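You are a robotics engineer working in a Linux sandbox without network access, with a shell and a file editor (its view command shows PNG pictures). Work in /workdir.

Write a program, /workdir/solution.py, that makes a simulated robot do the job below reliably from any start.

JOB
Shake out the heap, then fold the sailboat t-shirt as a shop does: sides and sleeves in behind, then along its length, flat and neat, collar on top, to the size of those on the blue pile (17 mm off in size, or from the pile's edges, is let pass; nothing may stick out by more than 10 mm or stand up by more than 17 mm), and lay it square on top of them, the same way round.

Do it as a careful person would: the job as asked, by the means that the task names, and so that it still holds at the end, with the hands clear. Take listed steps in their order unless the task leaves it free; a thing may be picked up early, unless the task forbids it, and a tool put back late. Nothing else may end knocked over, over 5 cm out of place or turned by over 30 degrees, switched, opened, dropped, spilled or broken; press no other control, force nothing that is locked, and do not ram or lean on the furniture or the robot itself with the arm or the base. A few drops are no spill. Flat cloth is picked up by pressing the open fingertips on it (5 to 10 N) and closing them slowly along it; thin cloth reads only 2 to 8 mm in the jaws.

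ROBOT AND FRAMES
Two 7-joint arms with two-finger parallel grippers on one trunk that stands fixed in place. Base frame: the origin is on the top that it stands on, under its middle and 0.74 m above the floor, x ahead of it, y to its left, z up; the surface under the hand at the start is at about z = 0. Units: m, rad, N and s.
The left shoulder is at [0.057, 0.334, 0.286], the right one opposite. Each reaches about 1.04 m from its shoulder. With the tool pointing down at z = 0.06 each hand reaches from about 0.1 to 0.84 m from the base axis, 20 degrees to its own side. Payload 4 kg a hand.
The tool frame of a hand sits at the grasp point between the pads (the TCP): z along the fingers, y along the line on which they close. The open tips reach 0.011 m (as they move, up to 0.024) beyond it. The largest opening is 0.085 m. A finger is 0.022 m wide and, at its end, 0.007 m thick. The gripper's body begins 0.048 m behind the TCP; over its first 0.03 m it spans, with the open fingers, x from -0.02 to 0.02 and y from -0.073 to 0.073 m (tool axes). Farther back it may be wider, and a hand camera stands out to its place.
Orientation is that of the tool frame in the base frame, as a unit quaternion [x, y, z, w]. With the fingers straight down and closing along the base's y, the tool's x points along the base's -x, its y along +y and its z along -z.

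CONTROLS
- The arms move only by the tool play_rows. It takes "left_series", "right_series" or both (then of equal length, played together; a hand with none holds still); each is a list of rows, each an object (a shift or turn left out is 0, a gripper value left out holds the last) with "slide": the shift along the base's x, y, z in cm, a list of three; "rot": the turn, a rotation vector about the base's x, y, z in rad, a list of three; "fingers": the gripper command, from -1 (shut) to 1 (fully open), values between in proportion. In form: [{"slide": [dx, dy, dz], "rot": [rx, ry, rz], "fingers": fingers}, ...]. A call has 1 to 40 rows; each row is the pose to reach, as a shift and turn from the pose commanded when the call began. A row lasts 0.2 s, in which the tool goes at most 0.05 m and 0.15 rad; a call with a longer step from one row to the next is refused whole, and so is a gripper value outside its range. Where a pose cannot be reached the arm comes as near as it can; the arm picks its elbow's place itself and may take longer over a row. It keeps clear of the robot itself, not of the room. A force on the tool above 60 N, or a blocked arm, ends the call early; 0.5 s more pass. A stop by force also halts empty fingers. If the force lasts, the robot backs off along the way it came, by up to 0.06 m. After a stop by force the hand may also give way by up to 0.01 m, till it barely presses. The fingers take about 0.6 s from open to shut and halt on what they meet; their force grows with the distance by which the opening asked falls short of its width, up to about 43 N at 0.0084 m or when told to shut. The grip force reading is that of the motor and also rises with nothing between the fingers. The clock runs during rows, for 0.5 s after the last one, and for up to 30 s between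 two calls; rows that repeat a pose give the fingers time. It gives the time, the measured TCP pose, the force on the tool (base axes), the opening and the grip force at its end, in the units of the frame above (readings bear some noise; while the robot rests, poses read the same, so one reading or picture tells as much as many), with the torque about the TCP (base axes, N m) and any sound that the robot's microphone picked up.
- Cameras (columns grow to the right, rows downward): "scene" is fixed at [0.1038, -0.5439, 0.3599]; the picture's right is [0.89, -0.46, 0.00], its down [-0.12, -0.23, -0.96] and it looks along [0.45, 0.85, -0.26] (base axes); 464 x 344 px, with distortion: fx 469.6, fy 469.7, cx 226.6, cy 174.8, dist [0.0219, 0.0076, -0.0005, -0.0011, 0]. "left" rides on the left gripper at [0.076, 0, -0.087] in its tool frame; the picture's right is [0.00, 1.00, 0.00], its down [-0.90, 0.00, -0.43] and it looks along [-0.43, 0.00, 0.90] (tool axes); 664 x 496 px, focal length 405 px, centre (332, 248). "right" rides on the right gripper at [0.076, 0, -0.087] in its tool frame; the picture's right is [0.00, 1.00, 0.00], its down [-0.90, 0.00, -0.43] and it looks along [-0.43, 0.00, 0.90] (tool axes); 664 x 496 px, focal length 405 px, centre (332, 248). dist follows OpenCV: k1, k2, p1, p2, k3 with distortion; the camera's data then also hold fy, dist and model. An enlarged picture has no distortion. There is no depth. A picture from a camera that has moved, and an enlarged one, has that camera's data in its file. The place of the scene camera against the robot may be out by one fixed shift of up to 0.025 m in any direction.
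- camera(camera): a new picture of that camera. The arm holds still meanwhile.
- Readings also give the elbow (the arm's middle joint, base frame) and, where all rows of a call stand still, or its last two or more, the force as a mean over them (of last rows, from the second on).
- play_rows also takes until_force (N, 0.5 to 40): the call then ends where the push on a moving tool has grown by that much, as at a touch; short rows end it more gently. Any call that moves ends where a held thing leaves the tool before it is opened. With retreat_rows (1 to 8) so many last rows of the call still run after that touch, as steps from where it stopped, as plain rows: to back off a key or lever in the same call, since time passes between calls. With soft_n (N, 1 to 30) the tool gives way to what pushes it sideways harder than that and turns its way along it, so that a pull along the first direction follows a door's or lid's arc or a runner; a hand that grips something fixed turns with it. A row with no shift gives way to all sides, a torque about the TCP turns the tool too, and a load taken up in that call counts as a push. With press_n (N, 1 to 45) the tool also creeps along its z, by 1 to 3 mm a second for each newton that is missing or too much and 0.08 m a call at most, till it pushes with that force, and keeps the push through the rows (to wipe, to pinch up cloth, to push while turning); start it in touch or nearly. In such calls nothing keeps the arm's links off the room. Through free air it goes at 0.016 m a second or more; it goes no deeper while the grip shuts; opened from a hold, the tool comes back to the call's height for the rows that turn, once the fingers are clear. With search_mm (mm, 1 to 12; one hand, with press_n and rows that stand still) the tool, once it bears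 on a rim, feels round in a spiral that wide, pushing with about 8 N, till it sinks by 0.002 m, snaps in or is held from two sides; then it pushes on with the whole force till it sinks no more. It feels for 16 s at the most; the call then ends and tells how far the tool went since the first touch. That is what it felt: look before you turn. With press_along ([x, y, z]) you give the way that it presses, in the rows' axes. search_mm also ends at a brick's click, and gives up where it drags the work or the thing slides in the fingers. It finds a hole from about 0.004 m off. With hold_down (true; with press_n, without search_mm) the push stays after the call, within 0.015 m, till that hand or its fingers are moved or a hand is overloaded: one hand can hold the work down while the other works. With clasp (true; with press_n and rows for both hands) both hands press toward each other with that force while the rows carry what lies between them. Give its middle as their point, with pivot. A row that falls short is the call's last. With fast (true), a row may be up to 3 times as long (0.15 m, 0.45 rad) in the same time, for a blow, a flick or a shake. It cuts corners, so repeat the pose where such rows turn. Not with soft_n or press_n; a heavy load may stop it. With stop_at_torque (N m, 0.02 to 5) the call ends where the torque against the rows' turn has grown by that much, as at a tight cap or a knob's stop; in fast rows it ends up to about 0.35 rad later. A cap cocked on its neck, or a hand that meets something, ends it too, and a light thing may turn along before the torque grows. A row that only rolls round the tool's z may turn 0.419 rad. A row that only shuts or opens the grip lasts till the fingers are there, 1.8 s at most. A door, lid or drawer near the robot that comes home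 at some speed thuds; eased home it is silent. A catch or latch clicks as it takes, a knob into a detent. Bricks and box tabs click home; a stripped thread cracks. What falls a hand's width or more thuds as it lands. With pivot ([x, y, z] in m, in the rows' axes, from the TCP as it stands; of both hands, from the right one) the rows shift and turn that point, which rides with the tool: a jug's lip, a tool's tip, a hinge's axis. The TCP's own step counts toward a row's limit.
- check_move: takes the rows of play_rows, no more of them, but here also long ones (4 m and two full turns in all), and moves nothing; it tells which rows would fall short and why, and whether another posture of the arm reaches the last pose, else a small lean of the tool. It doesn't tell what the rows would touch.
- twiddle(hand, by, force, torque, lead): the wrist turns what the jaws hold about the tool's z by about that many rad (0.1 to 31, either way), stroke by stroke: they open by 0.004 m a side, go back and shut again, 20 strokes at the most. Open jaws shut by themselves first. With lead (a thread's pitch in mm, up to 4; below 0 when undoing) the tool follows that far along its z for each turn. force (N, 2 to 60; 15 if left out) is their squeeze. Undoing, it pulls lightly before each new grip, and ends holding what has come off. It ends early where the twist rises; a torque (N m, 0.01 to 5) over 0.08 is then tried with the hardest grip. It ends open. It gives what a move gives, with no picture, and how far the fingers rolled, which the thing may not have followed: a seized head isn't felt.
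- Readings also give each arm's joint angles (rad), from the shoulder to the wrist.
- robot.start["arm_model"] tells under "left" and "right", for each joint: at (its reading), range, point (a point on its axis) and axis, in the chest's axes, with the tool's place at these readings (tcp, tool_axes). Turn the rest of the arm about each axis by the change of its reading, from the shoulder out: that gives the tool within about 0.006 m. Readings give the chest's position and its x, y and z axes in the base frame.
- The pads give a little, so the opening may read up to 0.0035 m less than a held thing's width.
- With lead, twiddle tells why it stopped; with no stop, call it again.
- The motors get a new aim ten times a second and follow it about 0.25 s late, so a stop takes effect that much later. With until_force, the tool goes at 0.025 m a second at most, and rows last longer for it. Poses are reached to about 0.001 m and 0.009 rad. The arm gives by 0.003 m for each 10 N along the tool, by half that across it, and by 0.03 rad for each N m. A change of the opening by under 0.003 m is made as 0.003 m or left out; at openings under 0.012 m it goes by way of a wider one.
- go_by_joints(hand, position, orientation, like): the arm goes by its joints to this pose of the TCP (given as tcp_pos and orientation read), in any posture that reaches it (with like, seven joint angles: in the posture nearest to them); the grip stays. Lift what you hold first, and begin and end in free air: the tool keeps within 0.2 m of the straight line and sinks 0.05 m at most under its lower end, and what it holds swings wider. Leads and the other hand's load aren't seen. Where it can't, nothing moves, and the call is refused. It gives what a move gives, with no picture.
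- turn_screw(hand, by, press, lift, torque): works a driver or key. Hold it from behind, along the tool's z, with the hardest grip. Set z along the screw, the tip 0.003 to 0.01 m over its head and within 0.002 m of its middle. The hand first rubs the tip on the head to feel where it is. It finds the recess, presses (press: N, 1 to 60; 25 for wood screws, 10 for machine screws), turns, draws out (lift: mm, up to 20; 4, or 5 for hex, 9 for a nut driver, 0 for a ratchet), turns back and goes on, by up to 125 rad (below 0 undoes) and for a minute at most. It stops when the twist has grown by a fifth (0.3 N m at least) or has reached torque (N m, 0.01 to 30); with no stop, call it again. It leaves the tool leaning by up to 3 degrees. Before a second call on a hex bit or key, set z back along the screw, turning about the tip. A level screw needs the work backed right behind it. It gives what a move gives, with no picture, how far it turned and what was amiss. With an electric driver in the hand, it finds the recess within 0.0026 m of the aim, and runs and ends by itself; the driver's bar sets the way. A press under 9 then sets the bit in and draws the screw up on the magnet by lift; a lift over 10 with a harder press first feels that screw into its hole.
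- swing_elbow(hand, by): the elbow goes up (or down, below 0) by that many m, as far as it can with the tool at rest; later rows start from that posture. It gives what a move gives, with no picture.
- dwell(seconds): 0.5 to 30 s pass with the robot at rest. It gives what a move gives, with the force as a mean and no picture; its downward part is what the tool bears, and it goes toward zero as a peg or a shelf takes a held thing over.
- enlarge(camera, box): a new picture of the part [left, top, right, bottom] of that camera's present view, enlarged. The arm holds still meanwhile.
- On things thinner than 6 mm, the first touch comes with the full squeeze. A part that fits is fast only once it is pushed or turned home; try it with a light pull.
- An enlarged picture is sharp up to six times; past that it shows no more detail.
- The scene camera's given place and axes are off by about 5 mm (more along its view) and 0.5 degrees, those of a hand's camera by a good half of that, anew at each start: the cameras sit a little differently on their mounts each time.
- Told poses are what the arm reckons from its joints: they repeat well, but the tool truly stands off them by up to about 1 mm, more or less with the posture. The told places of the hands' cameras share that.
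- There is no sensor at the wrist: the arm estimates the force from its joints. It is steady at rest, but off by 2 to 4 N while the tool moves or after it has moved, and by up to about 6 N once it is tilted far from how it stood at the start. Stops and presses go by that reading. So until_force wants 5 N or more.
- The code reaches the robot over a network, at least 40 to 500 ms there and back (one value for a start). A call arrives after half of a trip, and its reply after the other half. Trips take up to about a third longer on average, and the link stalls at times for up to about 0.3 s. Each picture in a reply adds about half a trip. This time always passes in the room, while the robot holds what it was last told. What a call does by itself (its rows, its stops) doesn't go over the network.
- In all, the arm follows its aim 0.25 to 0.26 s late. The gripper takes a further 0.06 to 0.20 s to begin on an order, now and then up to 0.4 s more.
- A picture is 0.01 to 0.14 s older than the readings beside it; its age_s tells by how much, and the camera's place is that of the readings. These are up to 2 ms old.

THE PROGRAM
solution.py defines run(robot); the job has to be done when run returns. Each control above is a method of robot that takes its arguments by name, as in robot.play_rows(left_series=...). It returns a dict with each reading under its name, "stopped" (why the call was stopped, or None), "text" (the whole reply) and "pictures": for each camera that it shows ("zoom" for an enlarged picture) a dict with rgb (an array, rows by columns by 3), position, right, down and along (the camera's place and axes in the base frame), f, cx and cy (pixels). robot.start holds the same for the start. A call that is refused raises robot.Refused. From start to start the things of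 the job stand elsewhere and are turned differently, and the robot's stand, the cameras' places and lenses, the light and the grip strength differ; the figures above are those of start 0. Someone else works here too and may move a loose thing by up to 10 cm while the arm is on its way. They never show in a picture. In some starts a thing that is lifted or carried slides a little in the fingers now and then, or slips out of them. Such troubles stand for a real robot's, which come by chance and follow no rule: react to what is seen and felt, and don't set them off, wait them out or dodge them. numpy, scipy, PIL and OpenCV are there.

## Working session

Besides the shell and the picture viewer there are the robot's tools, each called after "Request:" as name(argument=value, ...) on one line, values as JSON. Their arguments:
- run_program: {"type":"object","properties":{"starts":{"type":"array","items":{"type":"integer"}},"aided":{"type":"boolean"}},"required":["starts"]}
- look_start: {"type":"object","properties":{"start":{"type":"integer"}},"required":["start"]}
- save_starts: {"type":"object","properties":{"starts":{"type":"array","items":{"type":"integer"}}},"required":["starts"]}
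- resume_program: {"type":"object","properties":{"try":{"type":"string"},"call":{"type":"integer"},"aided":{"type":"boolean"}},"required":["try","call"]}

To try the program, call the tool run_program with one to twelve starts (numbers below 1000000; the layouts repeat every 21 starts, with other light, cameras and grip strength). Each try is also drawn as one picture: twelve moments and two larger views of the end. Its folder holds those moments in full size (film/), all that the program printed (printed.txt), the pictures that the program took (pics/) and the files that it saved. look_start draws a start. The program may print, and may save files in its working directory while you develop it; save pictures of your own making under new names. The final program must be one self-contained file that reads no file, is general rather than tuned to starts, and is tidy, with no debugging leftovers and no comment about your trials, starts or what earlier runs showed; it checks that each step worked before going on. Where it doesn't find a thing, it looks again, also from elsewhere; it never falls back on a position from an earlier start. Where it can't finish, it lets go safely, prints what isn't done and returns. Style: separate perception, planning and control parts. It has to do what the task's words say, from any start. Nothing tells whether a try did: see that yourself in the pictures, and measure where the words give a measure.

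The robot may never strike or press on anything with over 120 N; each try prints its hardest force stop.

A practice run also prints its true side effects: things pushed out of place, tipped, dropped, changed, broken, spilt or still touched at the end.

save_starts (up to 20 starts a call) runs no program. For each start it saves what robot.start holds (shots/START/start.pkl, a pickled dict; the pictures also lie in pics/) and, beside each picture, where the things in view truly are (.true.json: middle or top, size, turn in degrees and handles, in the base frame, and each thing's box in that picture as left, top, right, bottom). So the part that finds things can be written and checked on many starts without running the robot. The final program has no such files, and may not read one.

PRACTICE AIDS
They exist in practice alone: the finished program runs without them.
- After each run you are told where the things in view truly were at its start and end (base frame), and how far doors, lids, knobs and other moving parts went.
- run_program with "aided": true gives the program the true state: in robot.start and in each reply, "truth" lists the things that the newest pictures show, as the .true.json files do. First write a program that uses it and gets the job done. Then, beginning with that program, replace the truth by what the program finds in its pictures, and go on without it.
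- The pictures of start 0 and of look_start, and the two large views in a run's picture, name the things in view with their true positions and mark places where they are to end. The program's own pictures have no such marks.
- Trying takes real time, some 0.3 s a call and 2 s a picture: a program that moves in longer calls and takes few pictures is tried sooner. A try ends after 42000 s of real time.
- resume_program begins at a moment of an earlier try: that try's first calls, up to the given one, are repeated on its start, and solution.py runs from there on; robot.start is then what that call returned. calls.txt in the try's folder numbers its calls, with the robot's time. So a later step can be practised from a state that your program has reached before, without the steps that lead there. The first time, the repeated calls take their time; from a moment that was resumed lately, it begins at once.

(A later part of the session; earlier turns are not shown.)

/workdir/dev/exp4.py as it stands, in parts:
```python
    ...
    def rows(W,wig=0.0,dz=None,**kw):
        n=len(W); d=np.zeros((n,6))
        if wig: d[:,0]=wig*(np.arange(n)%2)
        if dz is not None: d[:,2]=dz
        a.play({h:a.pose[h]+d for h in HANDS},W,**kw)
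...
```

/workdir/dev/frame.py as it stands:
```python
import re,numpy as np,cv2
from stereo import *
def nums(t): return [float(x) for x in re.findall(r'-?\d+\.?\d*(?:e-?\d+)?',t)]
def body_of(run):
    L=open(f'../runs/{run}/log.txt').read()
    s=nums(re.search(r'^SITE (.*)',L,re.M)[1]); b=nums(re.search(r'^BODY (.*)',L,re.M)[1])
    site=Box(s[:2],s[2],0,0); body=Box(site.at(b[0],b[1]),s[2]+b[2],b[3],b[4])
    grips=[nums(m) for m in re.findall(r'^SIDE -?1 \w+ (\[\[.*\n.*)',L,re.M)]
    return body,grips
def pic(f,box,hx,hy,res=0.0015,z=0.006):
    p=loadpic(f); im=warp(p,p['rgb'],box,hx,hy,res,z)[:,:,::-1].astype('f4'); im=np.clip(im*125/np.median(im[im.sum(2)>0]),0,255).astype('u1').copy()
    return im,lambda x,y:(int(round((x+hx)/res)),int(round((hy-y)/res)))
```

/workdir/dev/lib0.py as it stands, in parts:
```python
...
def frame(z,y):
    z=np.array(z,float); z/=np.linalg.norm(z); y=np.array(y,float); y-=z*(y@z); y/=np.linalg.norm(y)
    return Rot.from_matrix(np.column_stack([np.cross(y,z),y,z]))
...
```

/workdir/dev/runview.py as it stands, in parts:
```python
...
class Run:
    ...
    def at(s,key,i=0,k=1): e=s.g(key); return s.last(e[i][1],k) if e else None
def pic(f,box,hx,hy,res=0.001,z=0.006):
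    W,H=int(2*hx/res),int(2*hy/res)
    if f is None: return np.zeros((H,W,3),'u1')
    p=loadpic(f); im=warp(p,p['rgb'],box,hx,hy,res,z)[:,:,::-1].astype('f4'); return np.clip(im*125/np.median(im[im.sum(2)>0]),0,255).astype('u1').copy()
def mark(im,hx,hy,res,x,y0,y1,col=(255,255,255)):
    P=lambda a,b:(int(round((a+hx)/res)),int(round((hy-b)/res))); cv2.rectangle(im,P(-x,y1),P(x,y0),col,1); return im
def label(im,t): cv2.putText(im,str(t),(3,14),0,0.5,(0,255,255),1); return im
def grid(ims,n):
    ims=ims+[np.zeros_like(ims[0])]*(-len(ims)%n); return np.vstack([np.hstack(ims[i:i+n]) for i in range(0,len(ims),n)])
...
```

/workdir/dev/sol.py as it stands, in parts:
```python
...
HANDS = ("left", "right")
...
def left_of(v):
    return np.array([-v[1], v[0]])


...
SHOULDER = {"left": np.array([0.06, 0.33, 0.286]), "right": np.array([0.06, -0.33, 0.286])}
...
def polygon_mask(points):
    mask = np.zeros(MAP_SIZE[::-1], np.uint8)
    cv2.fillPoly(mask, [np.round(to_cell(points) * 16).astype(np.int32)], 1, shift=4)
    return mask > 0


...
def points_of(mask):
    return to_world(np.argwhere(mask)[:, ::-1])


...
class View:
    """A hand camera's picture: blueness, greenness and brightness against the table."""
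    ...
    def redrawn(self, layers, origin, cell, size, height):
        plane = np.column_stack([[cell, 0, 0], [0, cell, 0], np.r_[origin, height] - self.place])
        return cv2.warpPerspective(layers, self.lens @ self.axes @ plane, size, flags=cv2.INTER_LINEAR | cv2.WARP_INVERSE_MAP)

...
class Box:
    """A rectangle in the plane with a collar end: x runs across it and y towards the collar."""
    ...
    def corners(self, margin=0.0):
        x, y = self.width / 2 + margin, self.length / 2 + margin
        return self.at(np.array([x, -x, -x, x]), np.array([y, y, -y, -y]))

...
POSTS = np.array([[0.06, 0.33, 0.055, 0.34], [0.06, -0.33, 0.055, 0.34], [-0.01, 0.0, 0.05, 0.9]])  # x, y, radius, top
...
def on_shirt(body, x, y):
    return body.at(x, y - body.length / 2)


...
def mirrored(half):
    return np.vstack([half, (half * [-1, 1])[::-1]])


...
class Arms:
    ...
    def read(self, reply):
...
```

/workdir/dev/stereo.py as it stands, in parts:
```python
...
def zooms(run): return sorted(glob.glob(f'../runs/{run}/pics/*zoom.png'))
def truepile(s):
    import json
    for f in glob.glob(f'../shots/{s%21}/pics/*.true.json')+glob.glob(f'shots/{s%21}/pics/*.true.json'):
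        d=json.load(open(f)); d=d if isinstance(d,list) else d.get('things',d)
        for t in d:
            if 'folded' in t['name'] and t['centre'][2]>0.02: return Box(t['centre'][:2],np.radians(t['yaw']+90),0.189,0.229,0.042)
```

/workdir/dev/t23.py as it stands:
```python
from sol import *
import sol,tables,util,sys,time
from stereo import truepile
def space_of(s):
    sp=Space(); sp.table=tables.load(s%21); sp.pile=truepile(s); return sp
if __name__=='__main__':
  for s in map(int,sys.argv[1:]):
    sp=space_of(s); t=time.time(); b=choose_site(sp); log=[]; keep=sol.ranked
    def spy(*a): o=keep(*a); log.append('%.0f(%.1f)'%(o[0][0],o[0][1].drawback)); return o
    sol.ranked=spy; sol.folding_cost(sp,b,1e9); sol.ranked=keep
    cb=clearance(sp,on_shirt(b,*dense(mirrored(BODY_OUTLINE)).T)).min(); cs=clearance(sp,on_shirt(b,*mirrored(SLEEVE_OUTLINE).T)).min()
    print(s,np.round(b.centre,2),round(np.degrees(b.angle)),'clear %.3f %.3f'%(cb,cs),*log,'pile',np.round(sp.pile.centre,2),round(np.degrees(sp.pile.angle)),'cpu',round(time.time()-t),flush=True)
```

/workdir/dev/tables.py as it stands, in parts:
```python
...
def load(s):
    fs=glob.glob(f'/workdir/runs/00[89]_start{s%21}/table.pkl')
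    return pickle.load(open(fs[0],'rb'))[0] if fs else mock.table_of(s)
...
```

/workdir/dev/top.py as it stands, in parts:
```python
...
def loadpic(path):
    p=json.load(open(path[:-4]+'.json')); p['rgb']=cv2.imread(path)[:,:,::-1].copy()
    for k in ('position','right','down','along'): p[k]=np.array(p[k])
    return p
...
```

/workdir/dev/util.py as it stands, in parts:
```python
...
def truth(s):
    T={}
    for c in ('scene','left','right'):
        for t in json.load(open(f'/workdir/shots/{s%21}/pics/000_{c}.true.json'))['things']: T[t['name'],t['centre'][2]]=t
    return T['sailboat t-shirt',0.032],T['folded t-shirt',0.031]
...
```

View /workdir/runs/015_start30/film.png

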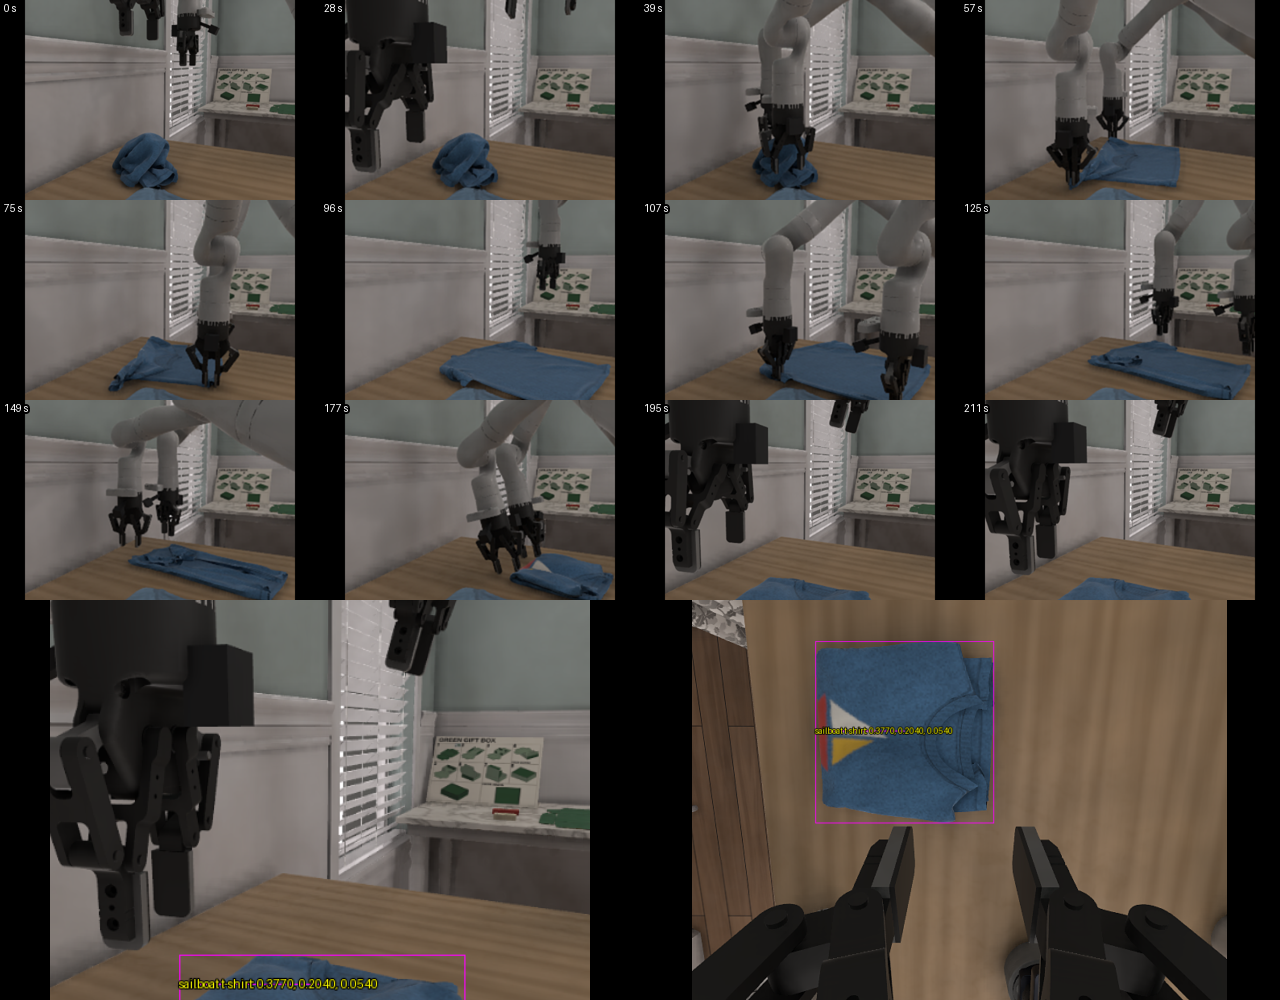

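```bash
cd /workdir && python - <<'EOF'
import re,glob
for f in sorted(glob.glob('runs/015_*/log.txt')):
    L=open(f).read().split('\n'); out=[]
    for i,l in enumerate(L):
        if l.startswith('JAWS'):
            p=L[i-1]; g=re.findall(r'g=([\d.]+) F=\[[^,]*,[^,]*, ([-\d.]+)\]',p); out.append(' '.join(f'{float(a):.0f}/{float(b):.0f}' for a,b in g))
    print(f.split('/')[1][9:],' | '.join(out))
EOF
for s in 25; do awk '/^SEEN/{f=1} f' runs/015_start$s/log.txt | grep -v STATE | cut -c1-330 | sed 's/F=\[[^]]*\]//g' | head -24; done
```

```text
21 6/5 17/4 | 41/5 33/2 | 40/4 31/5 | 26/4 27/5
218 44/7 44/7 | 44/2 43/4 | 6/4 16/6 | 32/4 44/5 | 44/3 14/3 | 36/6 15/6 | 44/5 14/5
222 8/4 7/6 | 12/6 4/5 | 4/6 15/6 | 37/4 37/4 | 5/4 6/4 | 30/5 4/6 | 5/2 23/5 | 0/2 37/4
227 4/7 4/4 | 10/5 23/3 | 27/3 9/6 | 24/4 27/6 | 17/0 26/2 | 27/5 4/10
228 3/5 25/5 | 7/4 30/4 | 18/4 28/3 | 5/5 3/4 | 23/2 7/3 | 13/8 7/8
23 41/4 5/6 | 14/4 7/4 | 42/5 42/3 | 6/5 16/4 | 29/2 42/0 | 42/4 42/6
24 7/4 21/6 | 10/4 25/4 | 8/4 23/5 | 28/5 29/2 | 29/1 16/4 | 19/8 29/6
25 
28 42/5 5/7 | 42/2 10/5 | 6/3 28/2 | 8/5 17/5 | 35/4 42/3 | 42/6 4/6 | 42/4 32/7
30 45/7 40/6 | 11/6 42/2 | 45/5 45/6 | 45/5 45/4 | 24/4 33/4 | 45/5 45/2
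32 14/2 4/4 | 6/4 4/5 | 29/4 18/1 | 28/4 28/6 | 28/-0 10/2
34 38/6 12/7 | 39/4 39/3 | 34/5 19/3 | 38/3 38/6 | 39/5 4/5
SEEN 24 True 0.0296 False
#25 check_move n=12 {} real=6 t=None
#26 play_rows n=12 {'fast': True} real=12 t=41.3 l:[0.377, 0.058, 0.069] w=0.0551 g=0.1  q=[0.7, 0.6, 0.0, 1.9, -0.0, 0.6, 0.0] e=[0.24, 0.18, 0.63] r:[0.521, -0.095, 0.069] w=0.0551 g=0.0  q=[-0.1, 1.1, -1.1, 1.5, 1.0, 1.2, 2.0] e=[0.42, -0.37, 0.5]
#27 swing_elbow n=0 {'hand': 'right', 'by': 0.11760512284524836} real=7 t=43.9 r:[0.521, -0.095, 0.069] w=0.0551 g=0.0  q=[0.3, 0.8, -0.3, 1.6, 0.3, 0.8, 2.5] e=[0.34, -0.25, 0.59] !! right hand out of reach, approached as far as the arm can: row 1
#28 check_move n=29 {} real=10 t=None !! left hand would fall short: row 27, 28, 29 (row 27: the arm would meet the other arm; short by 0.04 m and 0.0 rad; no clear posture reaches the last pose from here; it does with the tool turned by [0.175, -0.175, 0.052] rad about the base axes)
right hand would fall short: row 18, 19, 20, 21, 22, 23, 24, 25, 26, 27, 28, 29 (row 18: joint 6, 7 at its end (1 is at the shoulder); short by 0.005 m and 0.768 rad; another posture of the arm reaches the last pose)
#29 check_move n=5 {} real=1 t=None
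#30 play_rows n=5 {'fast': True} real=6 t=46.1 l:[0.378, 0.057, 0.068] w=0.0551 g=0.0  q=[0.7, 0.6, 0.0, 1.9, -0.0, 0.6, 0.0] e=[0.24, 0.18, 0.63] r:[0.52, -0.095, 0.068] w=0.0551 g=0.2  q=[0.3, 0.8, -0.3, 1.6, 0.3, 0.8, 2.5] e=[0.34, -0.25, 0.59]
#31 swing_elbow n=0 {'hand': 'right', 'by': 0.0268206409955639} real=3 t=47.3 r:[0.521, -0.096, 0.069] w=0.0551 g=0.0  q=[0.3, 0.8, -0.3, 1.6, 0.2, 0.8, 2.5] e=[0.34, -0.25, 0.59] !! right hand out of reach, approached as far as the arm can: row 1
#32 check_move n=29 {} real=9 t=None !! left hand would fall short: row 27, 28, 29 (row 27: the arm would meet the other arm; short by 0.038 m and 0.0 rad; no clear posture reaches the last pose from here; it does with the tool turned by [0.175, -0.175, 0.052] rad about the base axes)
right hand would fall short: row 18, 19, 20, 21, 22, 23, 24, 25, 26, 27, 28, 29 (row 18: joint 6, 7 at its end (1 is at the shoulder); short by 0.005 m and 0.768 rad; another posture of the arm reaches the last pose)
#33 play_rows n=2 {} real=4 t=48.9 l:[0.377, 0.057, 0.068] w=0.0403 g=0.0  q=[0.7, 0.6, 0.0, 1.9, -0.0, 0.6, 0.0] e=[0.24, 0.18, 0.63] r:[0.521, -0.096, 0.068] w=0.0403 g=0.0  q=[0.3, 0.8, -0.3, 1.6, 0.2, 0.8, 2.5] e=[0.34, -0.25, 0.59]
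#34 check_move n=4 {} real=2 t=None
#35 play_rows n=4 {} real=6 t=51.4 l:[0.377, 0.057, 0.204] w=0.0403 g=0.0  q=[0.7, 0.4, 0.0, 1.8, -0.0, 1.0, -0.0] e=[0.18, 0.24, 0.68] r:[0.521, -0.096, 0.204] w=0.0399 g=0.1  q=[0.3, 0.6, -0.3, 1.4, 0.2, 1.2, 2.6] e=[0.29, -0.27, 0.63]
Not done: the arms cannot make the move.
done 13:28:11
```

```bash
cd /workdir && grep -E '^(SITE|SEEN|PLAN|DID|FLAT)' runs/015_start21/log.txt | sed 's/array//g; s/np.float64//g; s/  */ /g' | cut -c1-260; awk '/^HELD/{n++} n>=5' runs/015_start34/log.txt | grep -v STATE | sed 's/F=\[[^]]*\]//g; s/w=[0-9.]* g=[0-9.]*//g' | cut -c1-260 | head -16; cd dev; python - <<'EOF'
from runview import *
r=Run('015_start21'); ims=[label(pic(r.zoom[n],Box([0.42,-0.08],0,0,0),0.36,0.36,0.002),n) for n in sorted(r.zoom)[2:]]
cv2.imwrite('../view/a.png',grid(ims,4))
EOF
```

```text
SITE [ 0.4 -0.13] 1.7453292519943295
SEEN 31 True 0.0296 False
PLAN 34 0.0 {'left': (([ 0.388, 0.073, 0.004, -0.918, -0.091, 0.119]), ([ 0.534, -0.269, 0.012, -3.239, -0.141, 0.141]), (0.14)), 'right': (([ 0.523, -0.092, 0.004, 2.224, 0.046, -0.06 ]), ([ 0.146, -0.231, 0.012, -0.097, 0.283, 0.283]), (0.28))}
DID True 45 13:45:45
SEEN 50 True 0.0878 False
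SEEN 55 True 0.0849 False
PLAN 58 0.0 {'left': (([ 0.52 , -0.024, 0.004, -2.622, 0. , 0. ]), ([ 0.175, -0.24 , 0.012, 0.002, 0.141, 0.141]), (0.2)), 'right': (([ 0.15 , -0.238, 0.004, 0.52 , 0.391, 0.223]), ([ 0.565, -0.24 , 0.012, 3.143, -0.141, 0.141]), (0.39))}
DID True 69 14:04:39
SEEN 77 True 0.0753 False
SEEN 81 True 0.0749 False
PLAN 84 0.0 {'left': (([ 0.273, 0.033, 0.004, -0.75 , 0. , 0. ]), ([ 0.175, -0.245, 0.012, 0.027, 0.141, 0.141]), (0.2)), 'right': (([ 0.568, -0.247, 0.004, 2.391, -0.055, 0.051]), ([ 0.565, -0.235, 0.012, 3.168, -0.141, 0.141]), (0.2))}
DID True 95 14:15:22
SEEN 102 True 0.0946 False
PLAN 108 0.0 {'left': (([0.199, 0.033, 0.004, 0.045, 0. , 0. ]), ([ 0.584, -0.294, 0.012, -2.967, -0.283, 0.283]), (0.28)), 'right': (([0.499, 0.046, 0.004, 3.186, 0. , 0. ]), ([ 0.283, -0.348, 0.012, 0.175, 0.2 , 0. ]), (0.2))}
DID True 119 14:28:21
SEEN 122 True 0.1434 True
HELD [0.0023, 0.0036]
#104 play_rows n=5 {} real=55 t=137.5 l:[0.299, 0.045, 0.094]   q=[1.9, 0.6, 0.9, 2.3, 0.0, 0.2, -1.3] e=[-0.01, 0.1, 0.63] r:[0.458, 0.079, 0.102]   q=[1.0, 1.0, 0.0, 0.9, 0.2, 1.5, -0.8] e=[0.27, -0.04, 0.5]
DID True 104 14:19:44
#105 check_move n=11 {} real=4 t=None
#106 play_rows n=11 {'fast': True} real=24 t=141.7 l:[0.383, 0.396, 0.224]   q=[1.9, -0.4, 1.8, 2.0, 0.4, 1.1, -0.4] e=[0.11, 0.46, 0.68] r:[0.248, 0.221, 0.456]   q=[1.3, 0.6, -0.1, 0.6, 0.3, 1.8, -0.8] e=[0.13, -0.1, 0.63]
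#107 swing_elbow n=0 {'hand': 'left', 'by': 0.04111402332514823} real=4 t=143.3 l:[0.383, 0.396, 0.224]   q=[2.1, -0.2, 2.2, 2.0, 0.2, 1.0, -0.2] e=[0.12, 0.39, 0.7] !! left hand out of reach, approached as far as the arm can: row 1
#108 enlarge n=0 {'camera': 'right', 'box': [144, 18, 530, 307]} real=2 t=None
#109 check_move n=2 {} real=0 t=None
#110 play_rows n=2 {} real=3 t=144.4 r:[0.288, 0.152, 0.457]   q=[1.2, 0.4, -0.1, 0.9, 0.2, 1.6, -0.7] e=[0.13, -0.18, 0.67]
#111 enlarge n=0 {'camera': 'right', 'box': [82, 21, 468, 309]} real=1 t=None
PILE 111 [0.293 0.246] -1.298 0.1942 0.2344 0.026 [-0.001  0.001] 0.011
#112 check_move n=11 {} real=2 t=None !! left hand would fall short: row 11 (row 11: joint 1 at its end (1 is at the shoulder); short by 0.029 m and 0.052 rad; no clear posture reaches the last pose from here; it does with the tool turned by [0.0, -0.524, 0.0]
#113 play_rows n=9 {'fast': True} real=7 t=147.4 l:[0.365, 0.084, 0.333]   q=[2.9, -0.3, 1.9, 1.6, 0.3, 1.3, -1.1] e=[0.17, 0.35, 0.69] r:[0.368, -0.4, 0.224]   q=[0.2, 0.2, 0.4, 1.9, 0.0, 1.1, -0.1] e=[0.15, -0.32, 0.7]
#114 swing_elbow n=0 {'hand': 'left', 'by': 0.03029210980047912} real=3 t=148.6 l:[0.366, 0.084, 0.333]   q=[3.0, -0.2, 2.1, 1.6, 0.3, 1.3, -1.0] e=[0.15, 0.33, 0.7] !! left hand out of reach, approached as far as the arm can: row 1
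#115 swing_elbow n=0 {'hand': 'right', 'by': 0.021196112630489355} real=3 t=149.4 r:[0.368, -0.4, 0.224]   q=[0.2, 0.2, 0.4, 1.9, 0.0, 1.1, -0.1] e=[0.15, -0.32, 0.7] !! right hand out of reach, approached as far as the arm can: row 1
#116 check_move n=2 {} real=1 t=None !! left hand would fall short: row 2 (row 2: joint 1 at its end (1 is at the shoulder); short by 0.029 m and 0.052 rad; another posture of the arm reaches the last pose)
```

View /workdir/view/a.png

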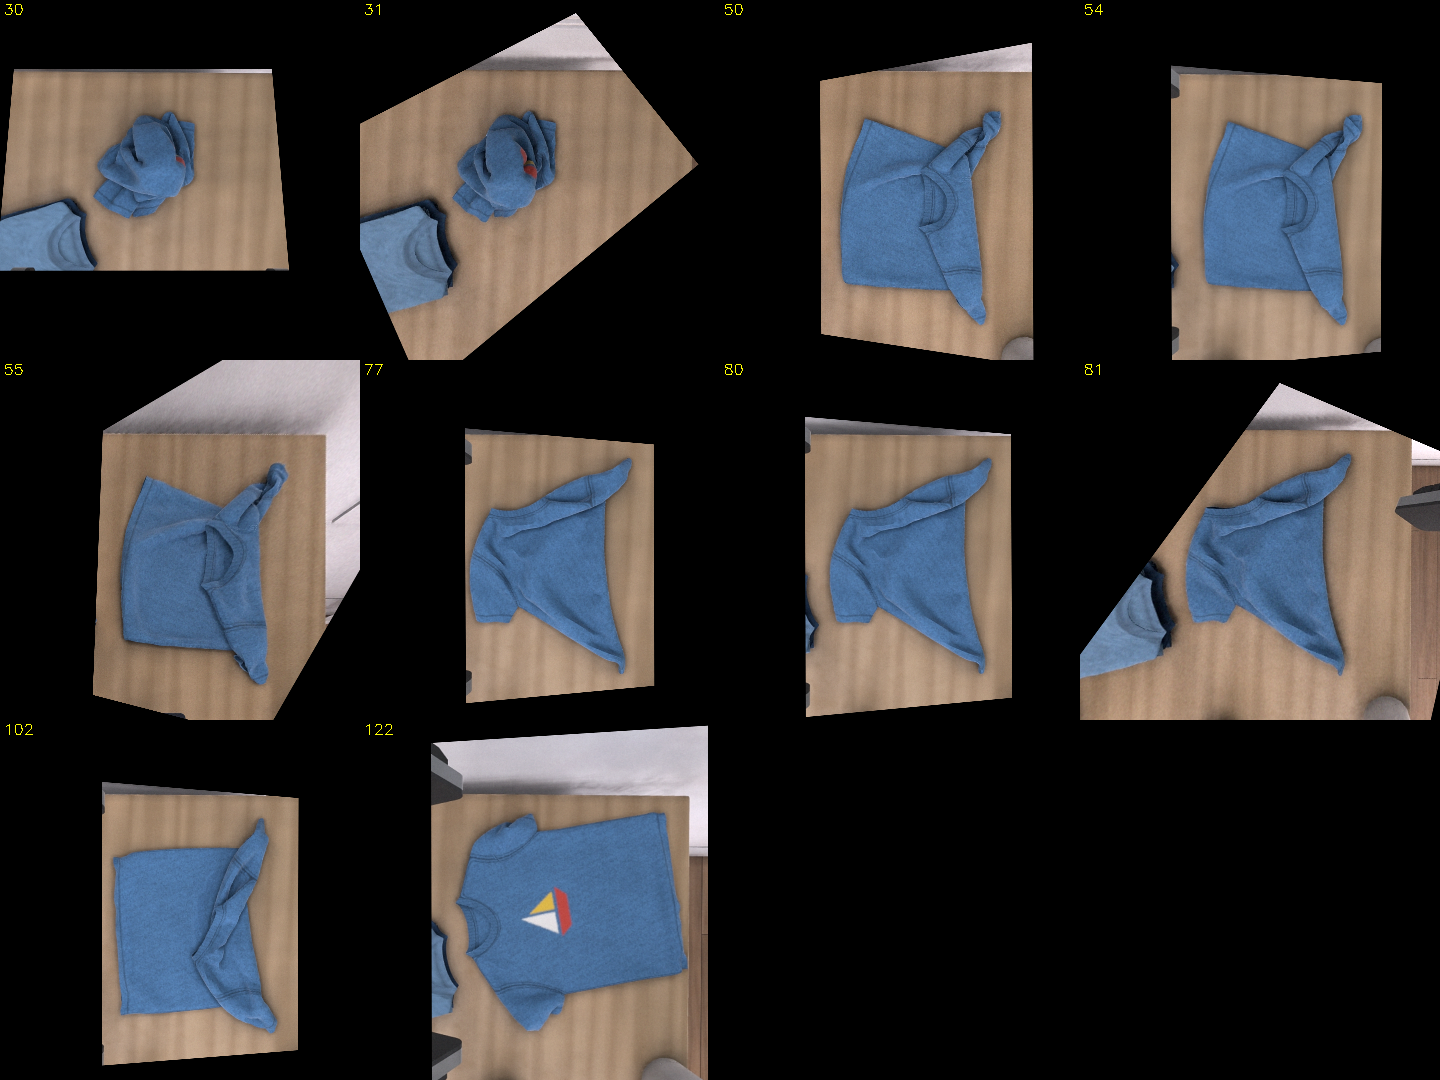

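```bash
cd /workdir && python - <<'EOF'
import re,glob
for f in sorted(glob.glob('runs/015_*/log.txt')):
    L=open(f).read().split('\n'); out=[]; G=lambda p:[float(a) for a in re.findall(r'g=([\d.]+)',p)]
    for i,l in enumerate(L):
        if l.startswith('JAWS'): a=G(L[i-1]); pr=re.findall(r'F=\[[^,]*,[^,]*, ([-\d.]+)\]',L[i-2])
        if l.startswith('HELD'): out.append(' '.join(f'{x:.0f}>{y:.0f}' for x,y in zip(a,G(L[i-1]))))
    print(f.split('/')[1][9:],' | '.join(out))
EOF
grep -H '^PILE' runs/015_*/log.txt | sed 's/runs.015_start//; s/.log.txt//' | awk '{printf "%s;  ", $0; if(NR%2==0) print ""}' | cut -c1-200; echo; cat runs/015_start34/pics/111_zoom.json | head -c 600; grep -n 'age_s' runs/015_start34/pics/1*.json | cut -c1-60 | head -3
```

```text
21 6>41 17>15 | 41>40 33>33 | 40>41 31>31 | 26>26 27>26
218 44>44 44>44 | 44>44 43>41 | 6>5 16>16 | 32>32 44>44 | 44>44 14>15 |  | 44>44 14>13
222 8>7 7>4 | 12>12 4>37 | 4>36 15>15 | 37>37 37>37 | 5>37 6>4 |  |  | 0>30 37>37
227 4>3 4>27 | 10>9 23>23 | 27>27 9>9 | 24>25 27>26 | 17>17 26>26
228 3>30 25>24 | 7>7 30>30 | 18>30 28>28 | 5>5 3>30 | 23>23 7>6
23 41>42 5>35 | 14>13 7>6 | 42>41 42>42 | 6>6 16>16 | 29>28 42>42 | 42>42 42>42
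24 7>5 21>21 | 10>8 25>24 | 8>8 23>22 | 28>28 29>29 | 29>29 16>29 | 19>20 29>29
25 
28 42>42 5>42 | 42>42 10>9 | 6>5 28>28 | 8>7 17>17 | 35>35 42>42 |  | 42>42 32>30
30 45>45 40>40 | 11>11 42>42 | 45>45 45>45 | 45>45 45>45 | 24>24 33>32 | 45>44 45>45
32 14>29 4>28 | 6>6 4>29 | 29>29 18>18 | 28>28 28>29 | 28>29 10>10
34 38>39 12>11 | 39>38 39>39 | 34>33 19>18 | 38>39 38>38 | 39>39 4>38
21:PILE 26 [0.269 0.206] -1.292 0.1923 0.2314 0.046 [-0.003  0.001] 0.017;  218:PILE 18 [0.484 0.208] -1.535 0.1914 0.2324 0.038 [ 0.003 -0.002] 0.019;  
218:PILE 110 [0.488 0.208] -1.536 0.1912 0.2308 0.041 [-0.001 -0.002] 0.017;  222:PILE 21 [0.519 0.257] -1.452 0.1925 0.2322 0.043 [ 0.002 -0.002] 0.014;  
222:PILE 135 [0.52  0.255] -1.453 0.192 0.2312 0.043 [0.001 0.001] 0.013;  227:PILE 18 [ 0.577 -0.201] -3.01 0.1915 0.2292 0.034 [ 0.002 -0.006] 0.01;  
227:PILE 113 [ 0.576 -0.201] -3.01 0.1923 0.2324 0.031 [ 0.002 -0.006] 0.009;  228:PILE 18 [0.437 0.271] -1.623 0.1917 0.2323 0.03 [ 0.    -0.004] 0.018;  
228:PILE 115 [0.439 0.268] -1.624 0.1922 0.2318 0.03 [-0.001 -0.001] 0.016;  23:PILE 17 [0.348 0.155] -2.014 0.1908 0.2305 0.037 [0.001 0.003] 0.028;  
23:PILE 128 [0.346 0.156] -2.02 0.1919 0.2326 0.036 [0.003 0.004] 0.022;  24:PILE 17 [0.395 0.255] -1.32 0.1914 0.2291 0.038 [-0.002 -0.003] 0.006;  
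24:PILE 107 [0.393 0.254] -1.319 0.1906 0.2301 0.037 [ 0.001 -0.002] 0.007;  25:PILE 20 [0.263 0.22 ] -1.359 0.1921 0.2304 0.039 [-0.004 -0.004] 0.02;  
28:PILE 22 [0.345 0.232] -1.939 0.1924 0.2322 0.041 [ 0.001 -0.003] 0.016;  28:PILE 117 [0.346 0.23 ] -1.936 0.1905 0.2291 0.04 [ 0.    -0.002] 0.019;  
30:PILE 19 [0.376 0.203] -1.614 0.1908 0.2306 0.039 [-0.001 -0.006] 0.026;  32:PILE 23 [0.317 0.264] -1.436 0.1945 0.2315 0.036 [-0.003 -0.004] 0.013;  
34:PILE 20 [0.292 0.247] -1.299 0.1947 0.2332 0.026 [-0. -0.] 0.01;  34:PILE 111 [0.293 0.246] -1.298 0.1942 0.2344 0.026 [-0.001  0.001] 0.011;  

runs/015_start34/pics/110_zoom.json:1:{"position": [0.4165, 
runs/015_start34/pics/115_left.json:1:{"position": [0.4258, 
runs/015_start34/pics/116_right.json:1:{"position": [0.5927,cat: runs/015_start34/pics/111_zoom.json: No such file or directory
```

```bash
cd /workdir/dev && python - <<'EOF'
from runview import *
import json
for s in (34,228,227,21,222,32):
    r=Run(f'015_start{s}'); fs=r.at('PILE',0,2); V=[View(loadpic(f)) for f in fs]; p=r.pile
    ring=points_of(polygon_mask(p.corners(0.06))&~polygon_mask(p.corners(0.03)))[::5]
    origin=ring.min(0)-0.01; cols,rows=np.round((ring-origin)/0.001).astype(int).T; size=(int(cols.max())+10,int(rows.max())+10); hs=np.arange(-0.03,0.02,0.001); sc=[]
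    for h in hs:
        a,b=(v.redrawn(v.weave,origin,0.001,size,h)[rows,cols] for v in V); sc.append((a*b).sum()/np.sqrt((a*a).sum()*(b*b).sum()))
    J=[json.load(open(f[:-3]+'json')) for f in fs]
    n=r.g('PILE')[0][1]; row=[l for l in r.L if l.startswith(f'#{n-1} ')][0]
    print(s,'table',round(hs[np.argmax(sc)],3),round(max(sc),2),'base',np.round(np.subtract(J[1]['position'],J[0]['position']),4),[j.get('age_s') for j in J],r.g('PILE')[0][2].split()[-5:],[re.search(r't=([\d.]+)',l)[1] for l in r.L if l.startswith((f'#{n-1} ',f'#{n-4} ')) and 't=None' not in l])
print(J[0].keys())
EOF
```

```text
34 table -0.014 0.58 base [ 0.0421 -0.0696  0.    ] [0.117, 0.107] ['0.2332', '0.026', '[-0.', '-0.]', '0.01'] ['17.3', '18.7']
228 table -0.003 0.5 base [ 0.0804 -0.0005 -0.0009] [0.121, 0.119] ['0.03', '[', '0.', '-0.004]', '0.018'] ['17.7', '19.8']
227 table -0.011 0.4 base [-0.0802  0.0004  0.0001] [0.04, 0.034] ['0.034', '[', '0.002', '-0.006]', '0.01'] ['18.1', '20.0']
21 table 0.006 0.29 base [ 0.0403 -0.069   0.0001] [0.032, 0.042] ['0.2314', '0.046', '[-0.003', '0.001]', '0.017'] ['25.0', '26.5']
222 table 0.007 0.65 base [-0.0794 -0.0005 -0.0003] [0.019, 0.034] ['0.043', '[', '0.002', '-0.002]', '0.014'] ['20.2', '22.1']
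32 table -0.001 0.36 base [ 0.001  -0.0808  0.0003] [0.032, 0.055] ['0.2315', '0.036', '[-0.003', '-0.004]', '0.013'] ['20.4', '21.9']
dict_keys(['position', 'right', 'down', 'along', 'f', 'cx', 'cy', 'age_s'])
```

```bash
cd /workdir/dev && python - <<'EOF'
import json
d=json.load(open('../shots/3/pics/000_left.true.json'))['things']
for t in d:
    if 'folded' in t['name']: print(t)
EOF
cat > layout.py <<'EOF'
from sol import *
import sol,util
from t23 import space_of
def canvas(sp,s,res=0.003):
    P=lambda xy:np.round(np.c_[(0.66-np.atleast_2d(xy)[:,1])/res,(0.95-np.atleast_2d(xy)[:,0])/res]).astype('i4')
    im=np.full((int(1.05/res),int(1.32/res),3),40,'u1'); cv2.fillPoly(im,[P(sp.table.corners)],(100,135,165))
    for w in sp.table.walls:
        n=w[:2]; t=left_of(n); o=n*w[2]; cv2.polylines(im,[P([o+t,o-t])],False,(255,255,255),3)
    cv2.fillPoly(im,[P(sp.pile.corners())],(160,145,110)); cv2.circle(im,tuple(map(int,P(sp.pile.at(0,0.09))[0])),6,(90,60,20),-1)
    for p in POSTS: cv2.circle(im,tuple(map(int,P(p[:2])[0])),int(p[2]/res),(200,200,200),-1)
    for h in HANDS: cv2.circle(im,tuple(map(int,P(SHOULDER[h][:2])[0])),int(0.72/res),(0,160,0),1)
    cv2.circle(im,tuple(map(int,P(util.truth(s)[0]['centre'][:2])[0])),int(0.09/res),(200,100,0),1); cv2.putText(im,str(s),(3,16),0,0.6,(0,255,255),2)
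    return im,P
SH=mirrored(np.array([[0.161,0],[0.158,0.25],[0.195,0.25],[0.21,0.32],[0.18,0.365],[0.125,0.398],[0.052,0.437]]))
if __name__=='__main__':
    import sys
    from runview import grid
    ims=[]
    for s in map(int,sys.argv[1:]):
        sp=space_of(s); im,P=canvas(sp,s); cv2.polylines(im,[P(on_shirt(Box([0.4,0],np.pi/2,0.32,0.44),*SH.T))],True,(255,0,0),1); ims.append(im)
    cv2.imwrite('../view/a.png',grid(ims,4))
EOF
python layout.py 1 6 14 15 19 10 16 5 20 2 0 17
```

```text
{'name': 'folded t-shirt', 'centre': [0.394, 0.252, 0.031], 'size': [0.189, 0.229, 0.021], 'yaw': -166.0, 'tilt': 0, 'foot_top_z': [0.021, 0.042], 'box': [333, 0, 652, 229]}
{'name': 'folded t-shirt', 'centre': [0.406, 0.242, 0.01], 'size': [0.189, 0.229, 0.021], 'yaw': -169.0, 'tilt': 0, 'foot_top_z': [-0.002, 0.022], 'box': [329, 0, 585, 225]}
```

View /workdir/view/a.png

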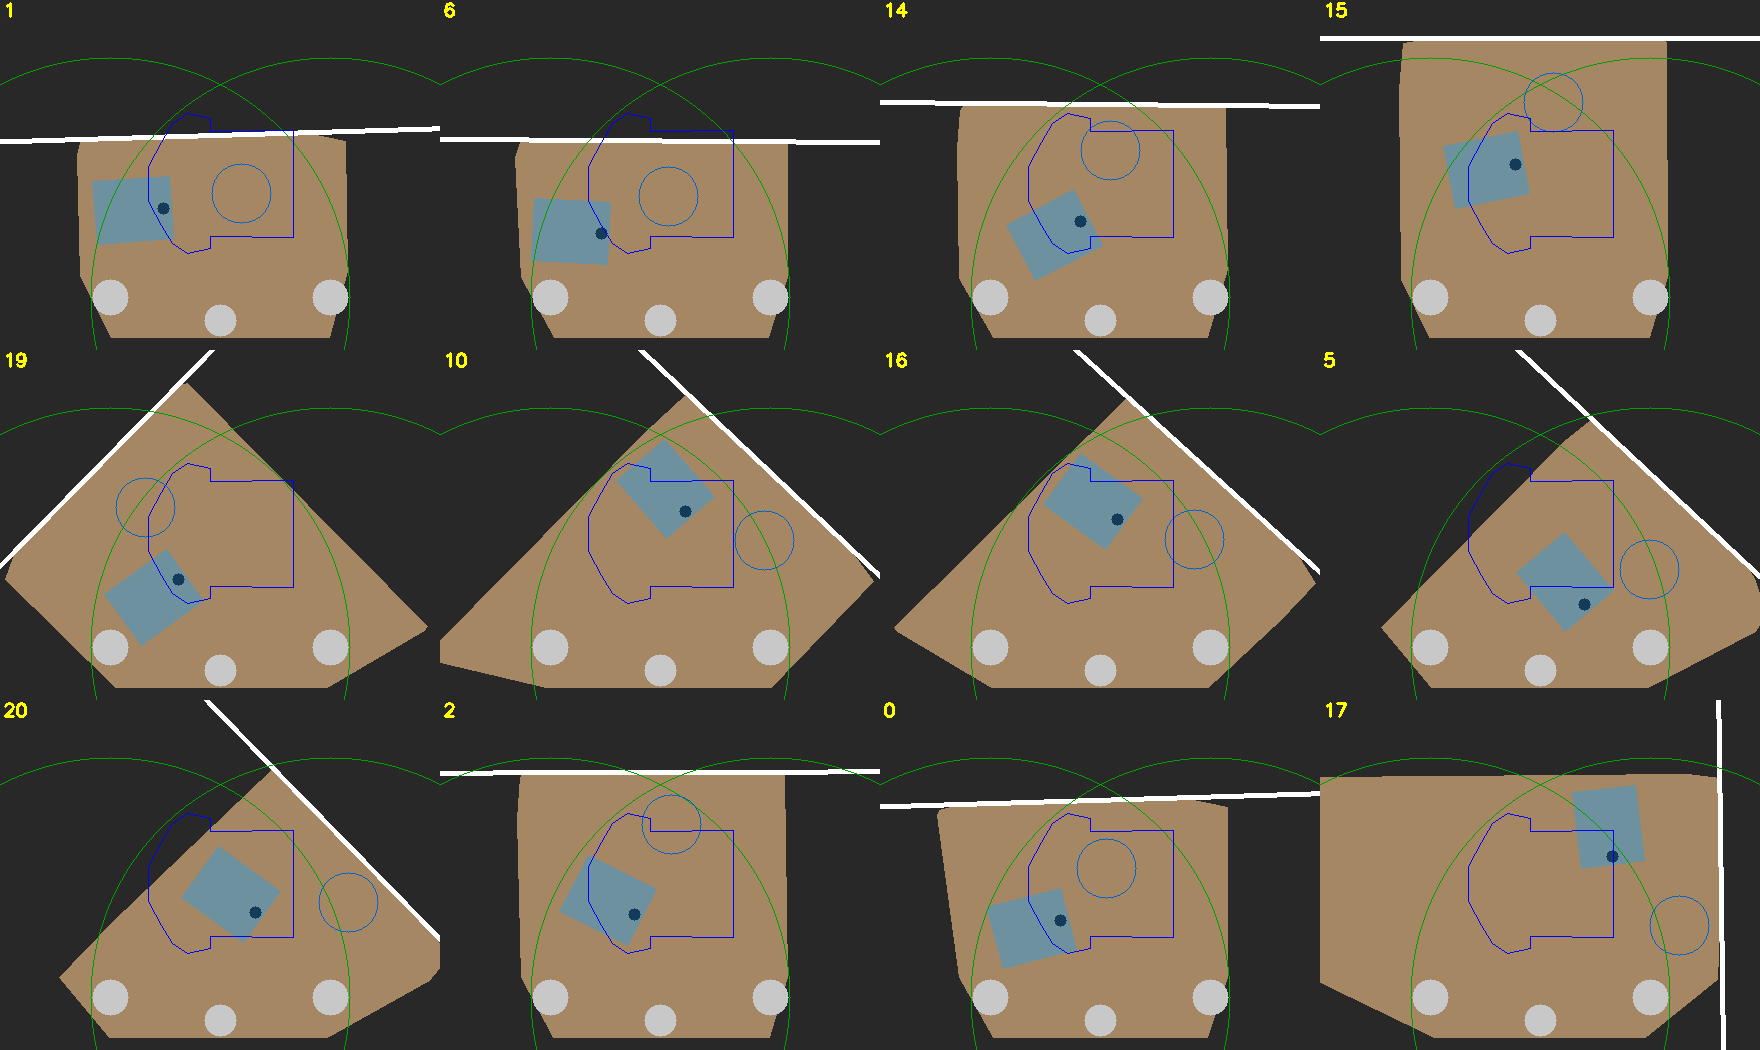

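```bash
cd /workdir/dev && python - <<'EOF'
from runview import *
import frame
r=Run('015_start30'); b=r.body; ims=[]
B=Box(b.at(0,-0.11),b.angle+np.pi,0,0)
ims.append(mark(pic(r.at('SEEN',-1)[0],B,0.14,0.16,0.0007,0.014),0.14,0.16,0.0007,0.0945,-0.11,0.11))
ims.append(mark(pic(r.at('STACK',-1,2)[0],r.pile,0.14,0.16,0.0007,0.056),0.14,0.16,0.0007,0.0945,-0.1145,0.1145))
b,_=frame.body_of('014_start60'); z=frame.zooms('014_start60'); B=Box(b.at(0,-0.11),b.angle+np.pi,0,0)
ims.append(mark(pic(z[-6],B,0.14,0.16,0.0007,0.014),0.14,0.16,0.0007,0.0945,-0.11,0.11))
ims.append(mark(pic(z[-2],truepile(60),0.14,0.16,0.0007,0.056),0.14,0.16,0.0007,0.0945,-0.1145,0.1145))
cv2.imwrite('../view/a.png',grid(ims,4))
print([e[2][:300].replace('array','') for e in r.g('PLAN')[-2:]], r.g('BODY'), r.g('STRIP')[0][2][:80])
EOF
```

```text
["PLAN 101 0.0 {'left': (([ 0.595, -0.096,  0.008,  1.723,  0.   ,  0.   ]), ([ 0.223, -0.013,  0.024,  0.983,  0.209,  0.087]), np.float64(0.21)), 'right': (([ 0.548, -0.259,  0.008,  0.983,  0.   ,  0.   ]), ([ 0.196, -0.181,  0.024,  1.723, -0.108,  0.369]), np.float64(0.37))}", "PLAN 121 0.0 {'left': (([ 0.392, -0.068,  0.008,  1.582,  0.3  ,  0.003]), ([0.315, 0.306, 0.055, 3.298, 0.013, 0.5  ]), np.float64(0.7)), 'right': (([ 0.368, -0.197,  0.008, -1.959,  0.278, -0.114]), ([ 0.447,  0.301,  0.055, -0.244, -0.27 ,  0.017]), np.float64(0.3))}"] [('BODY', 60, 'BODY [ 0.01  -0.002] -0.02682379250698208 0.325 0.4391708591427667')] STRIP [ 0.002 -0.003] -0.016664975891500955 0.22000663991725 0.44089080236303185
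```

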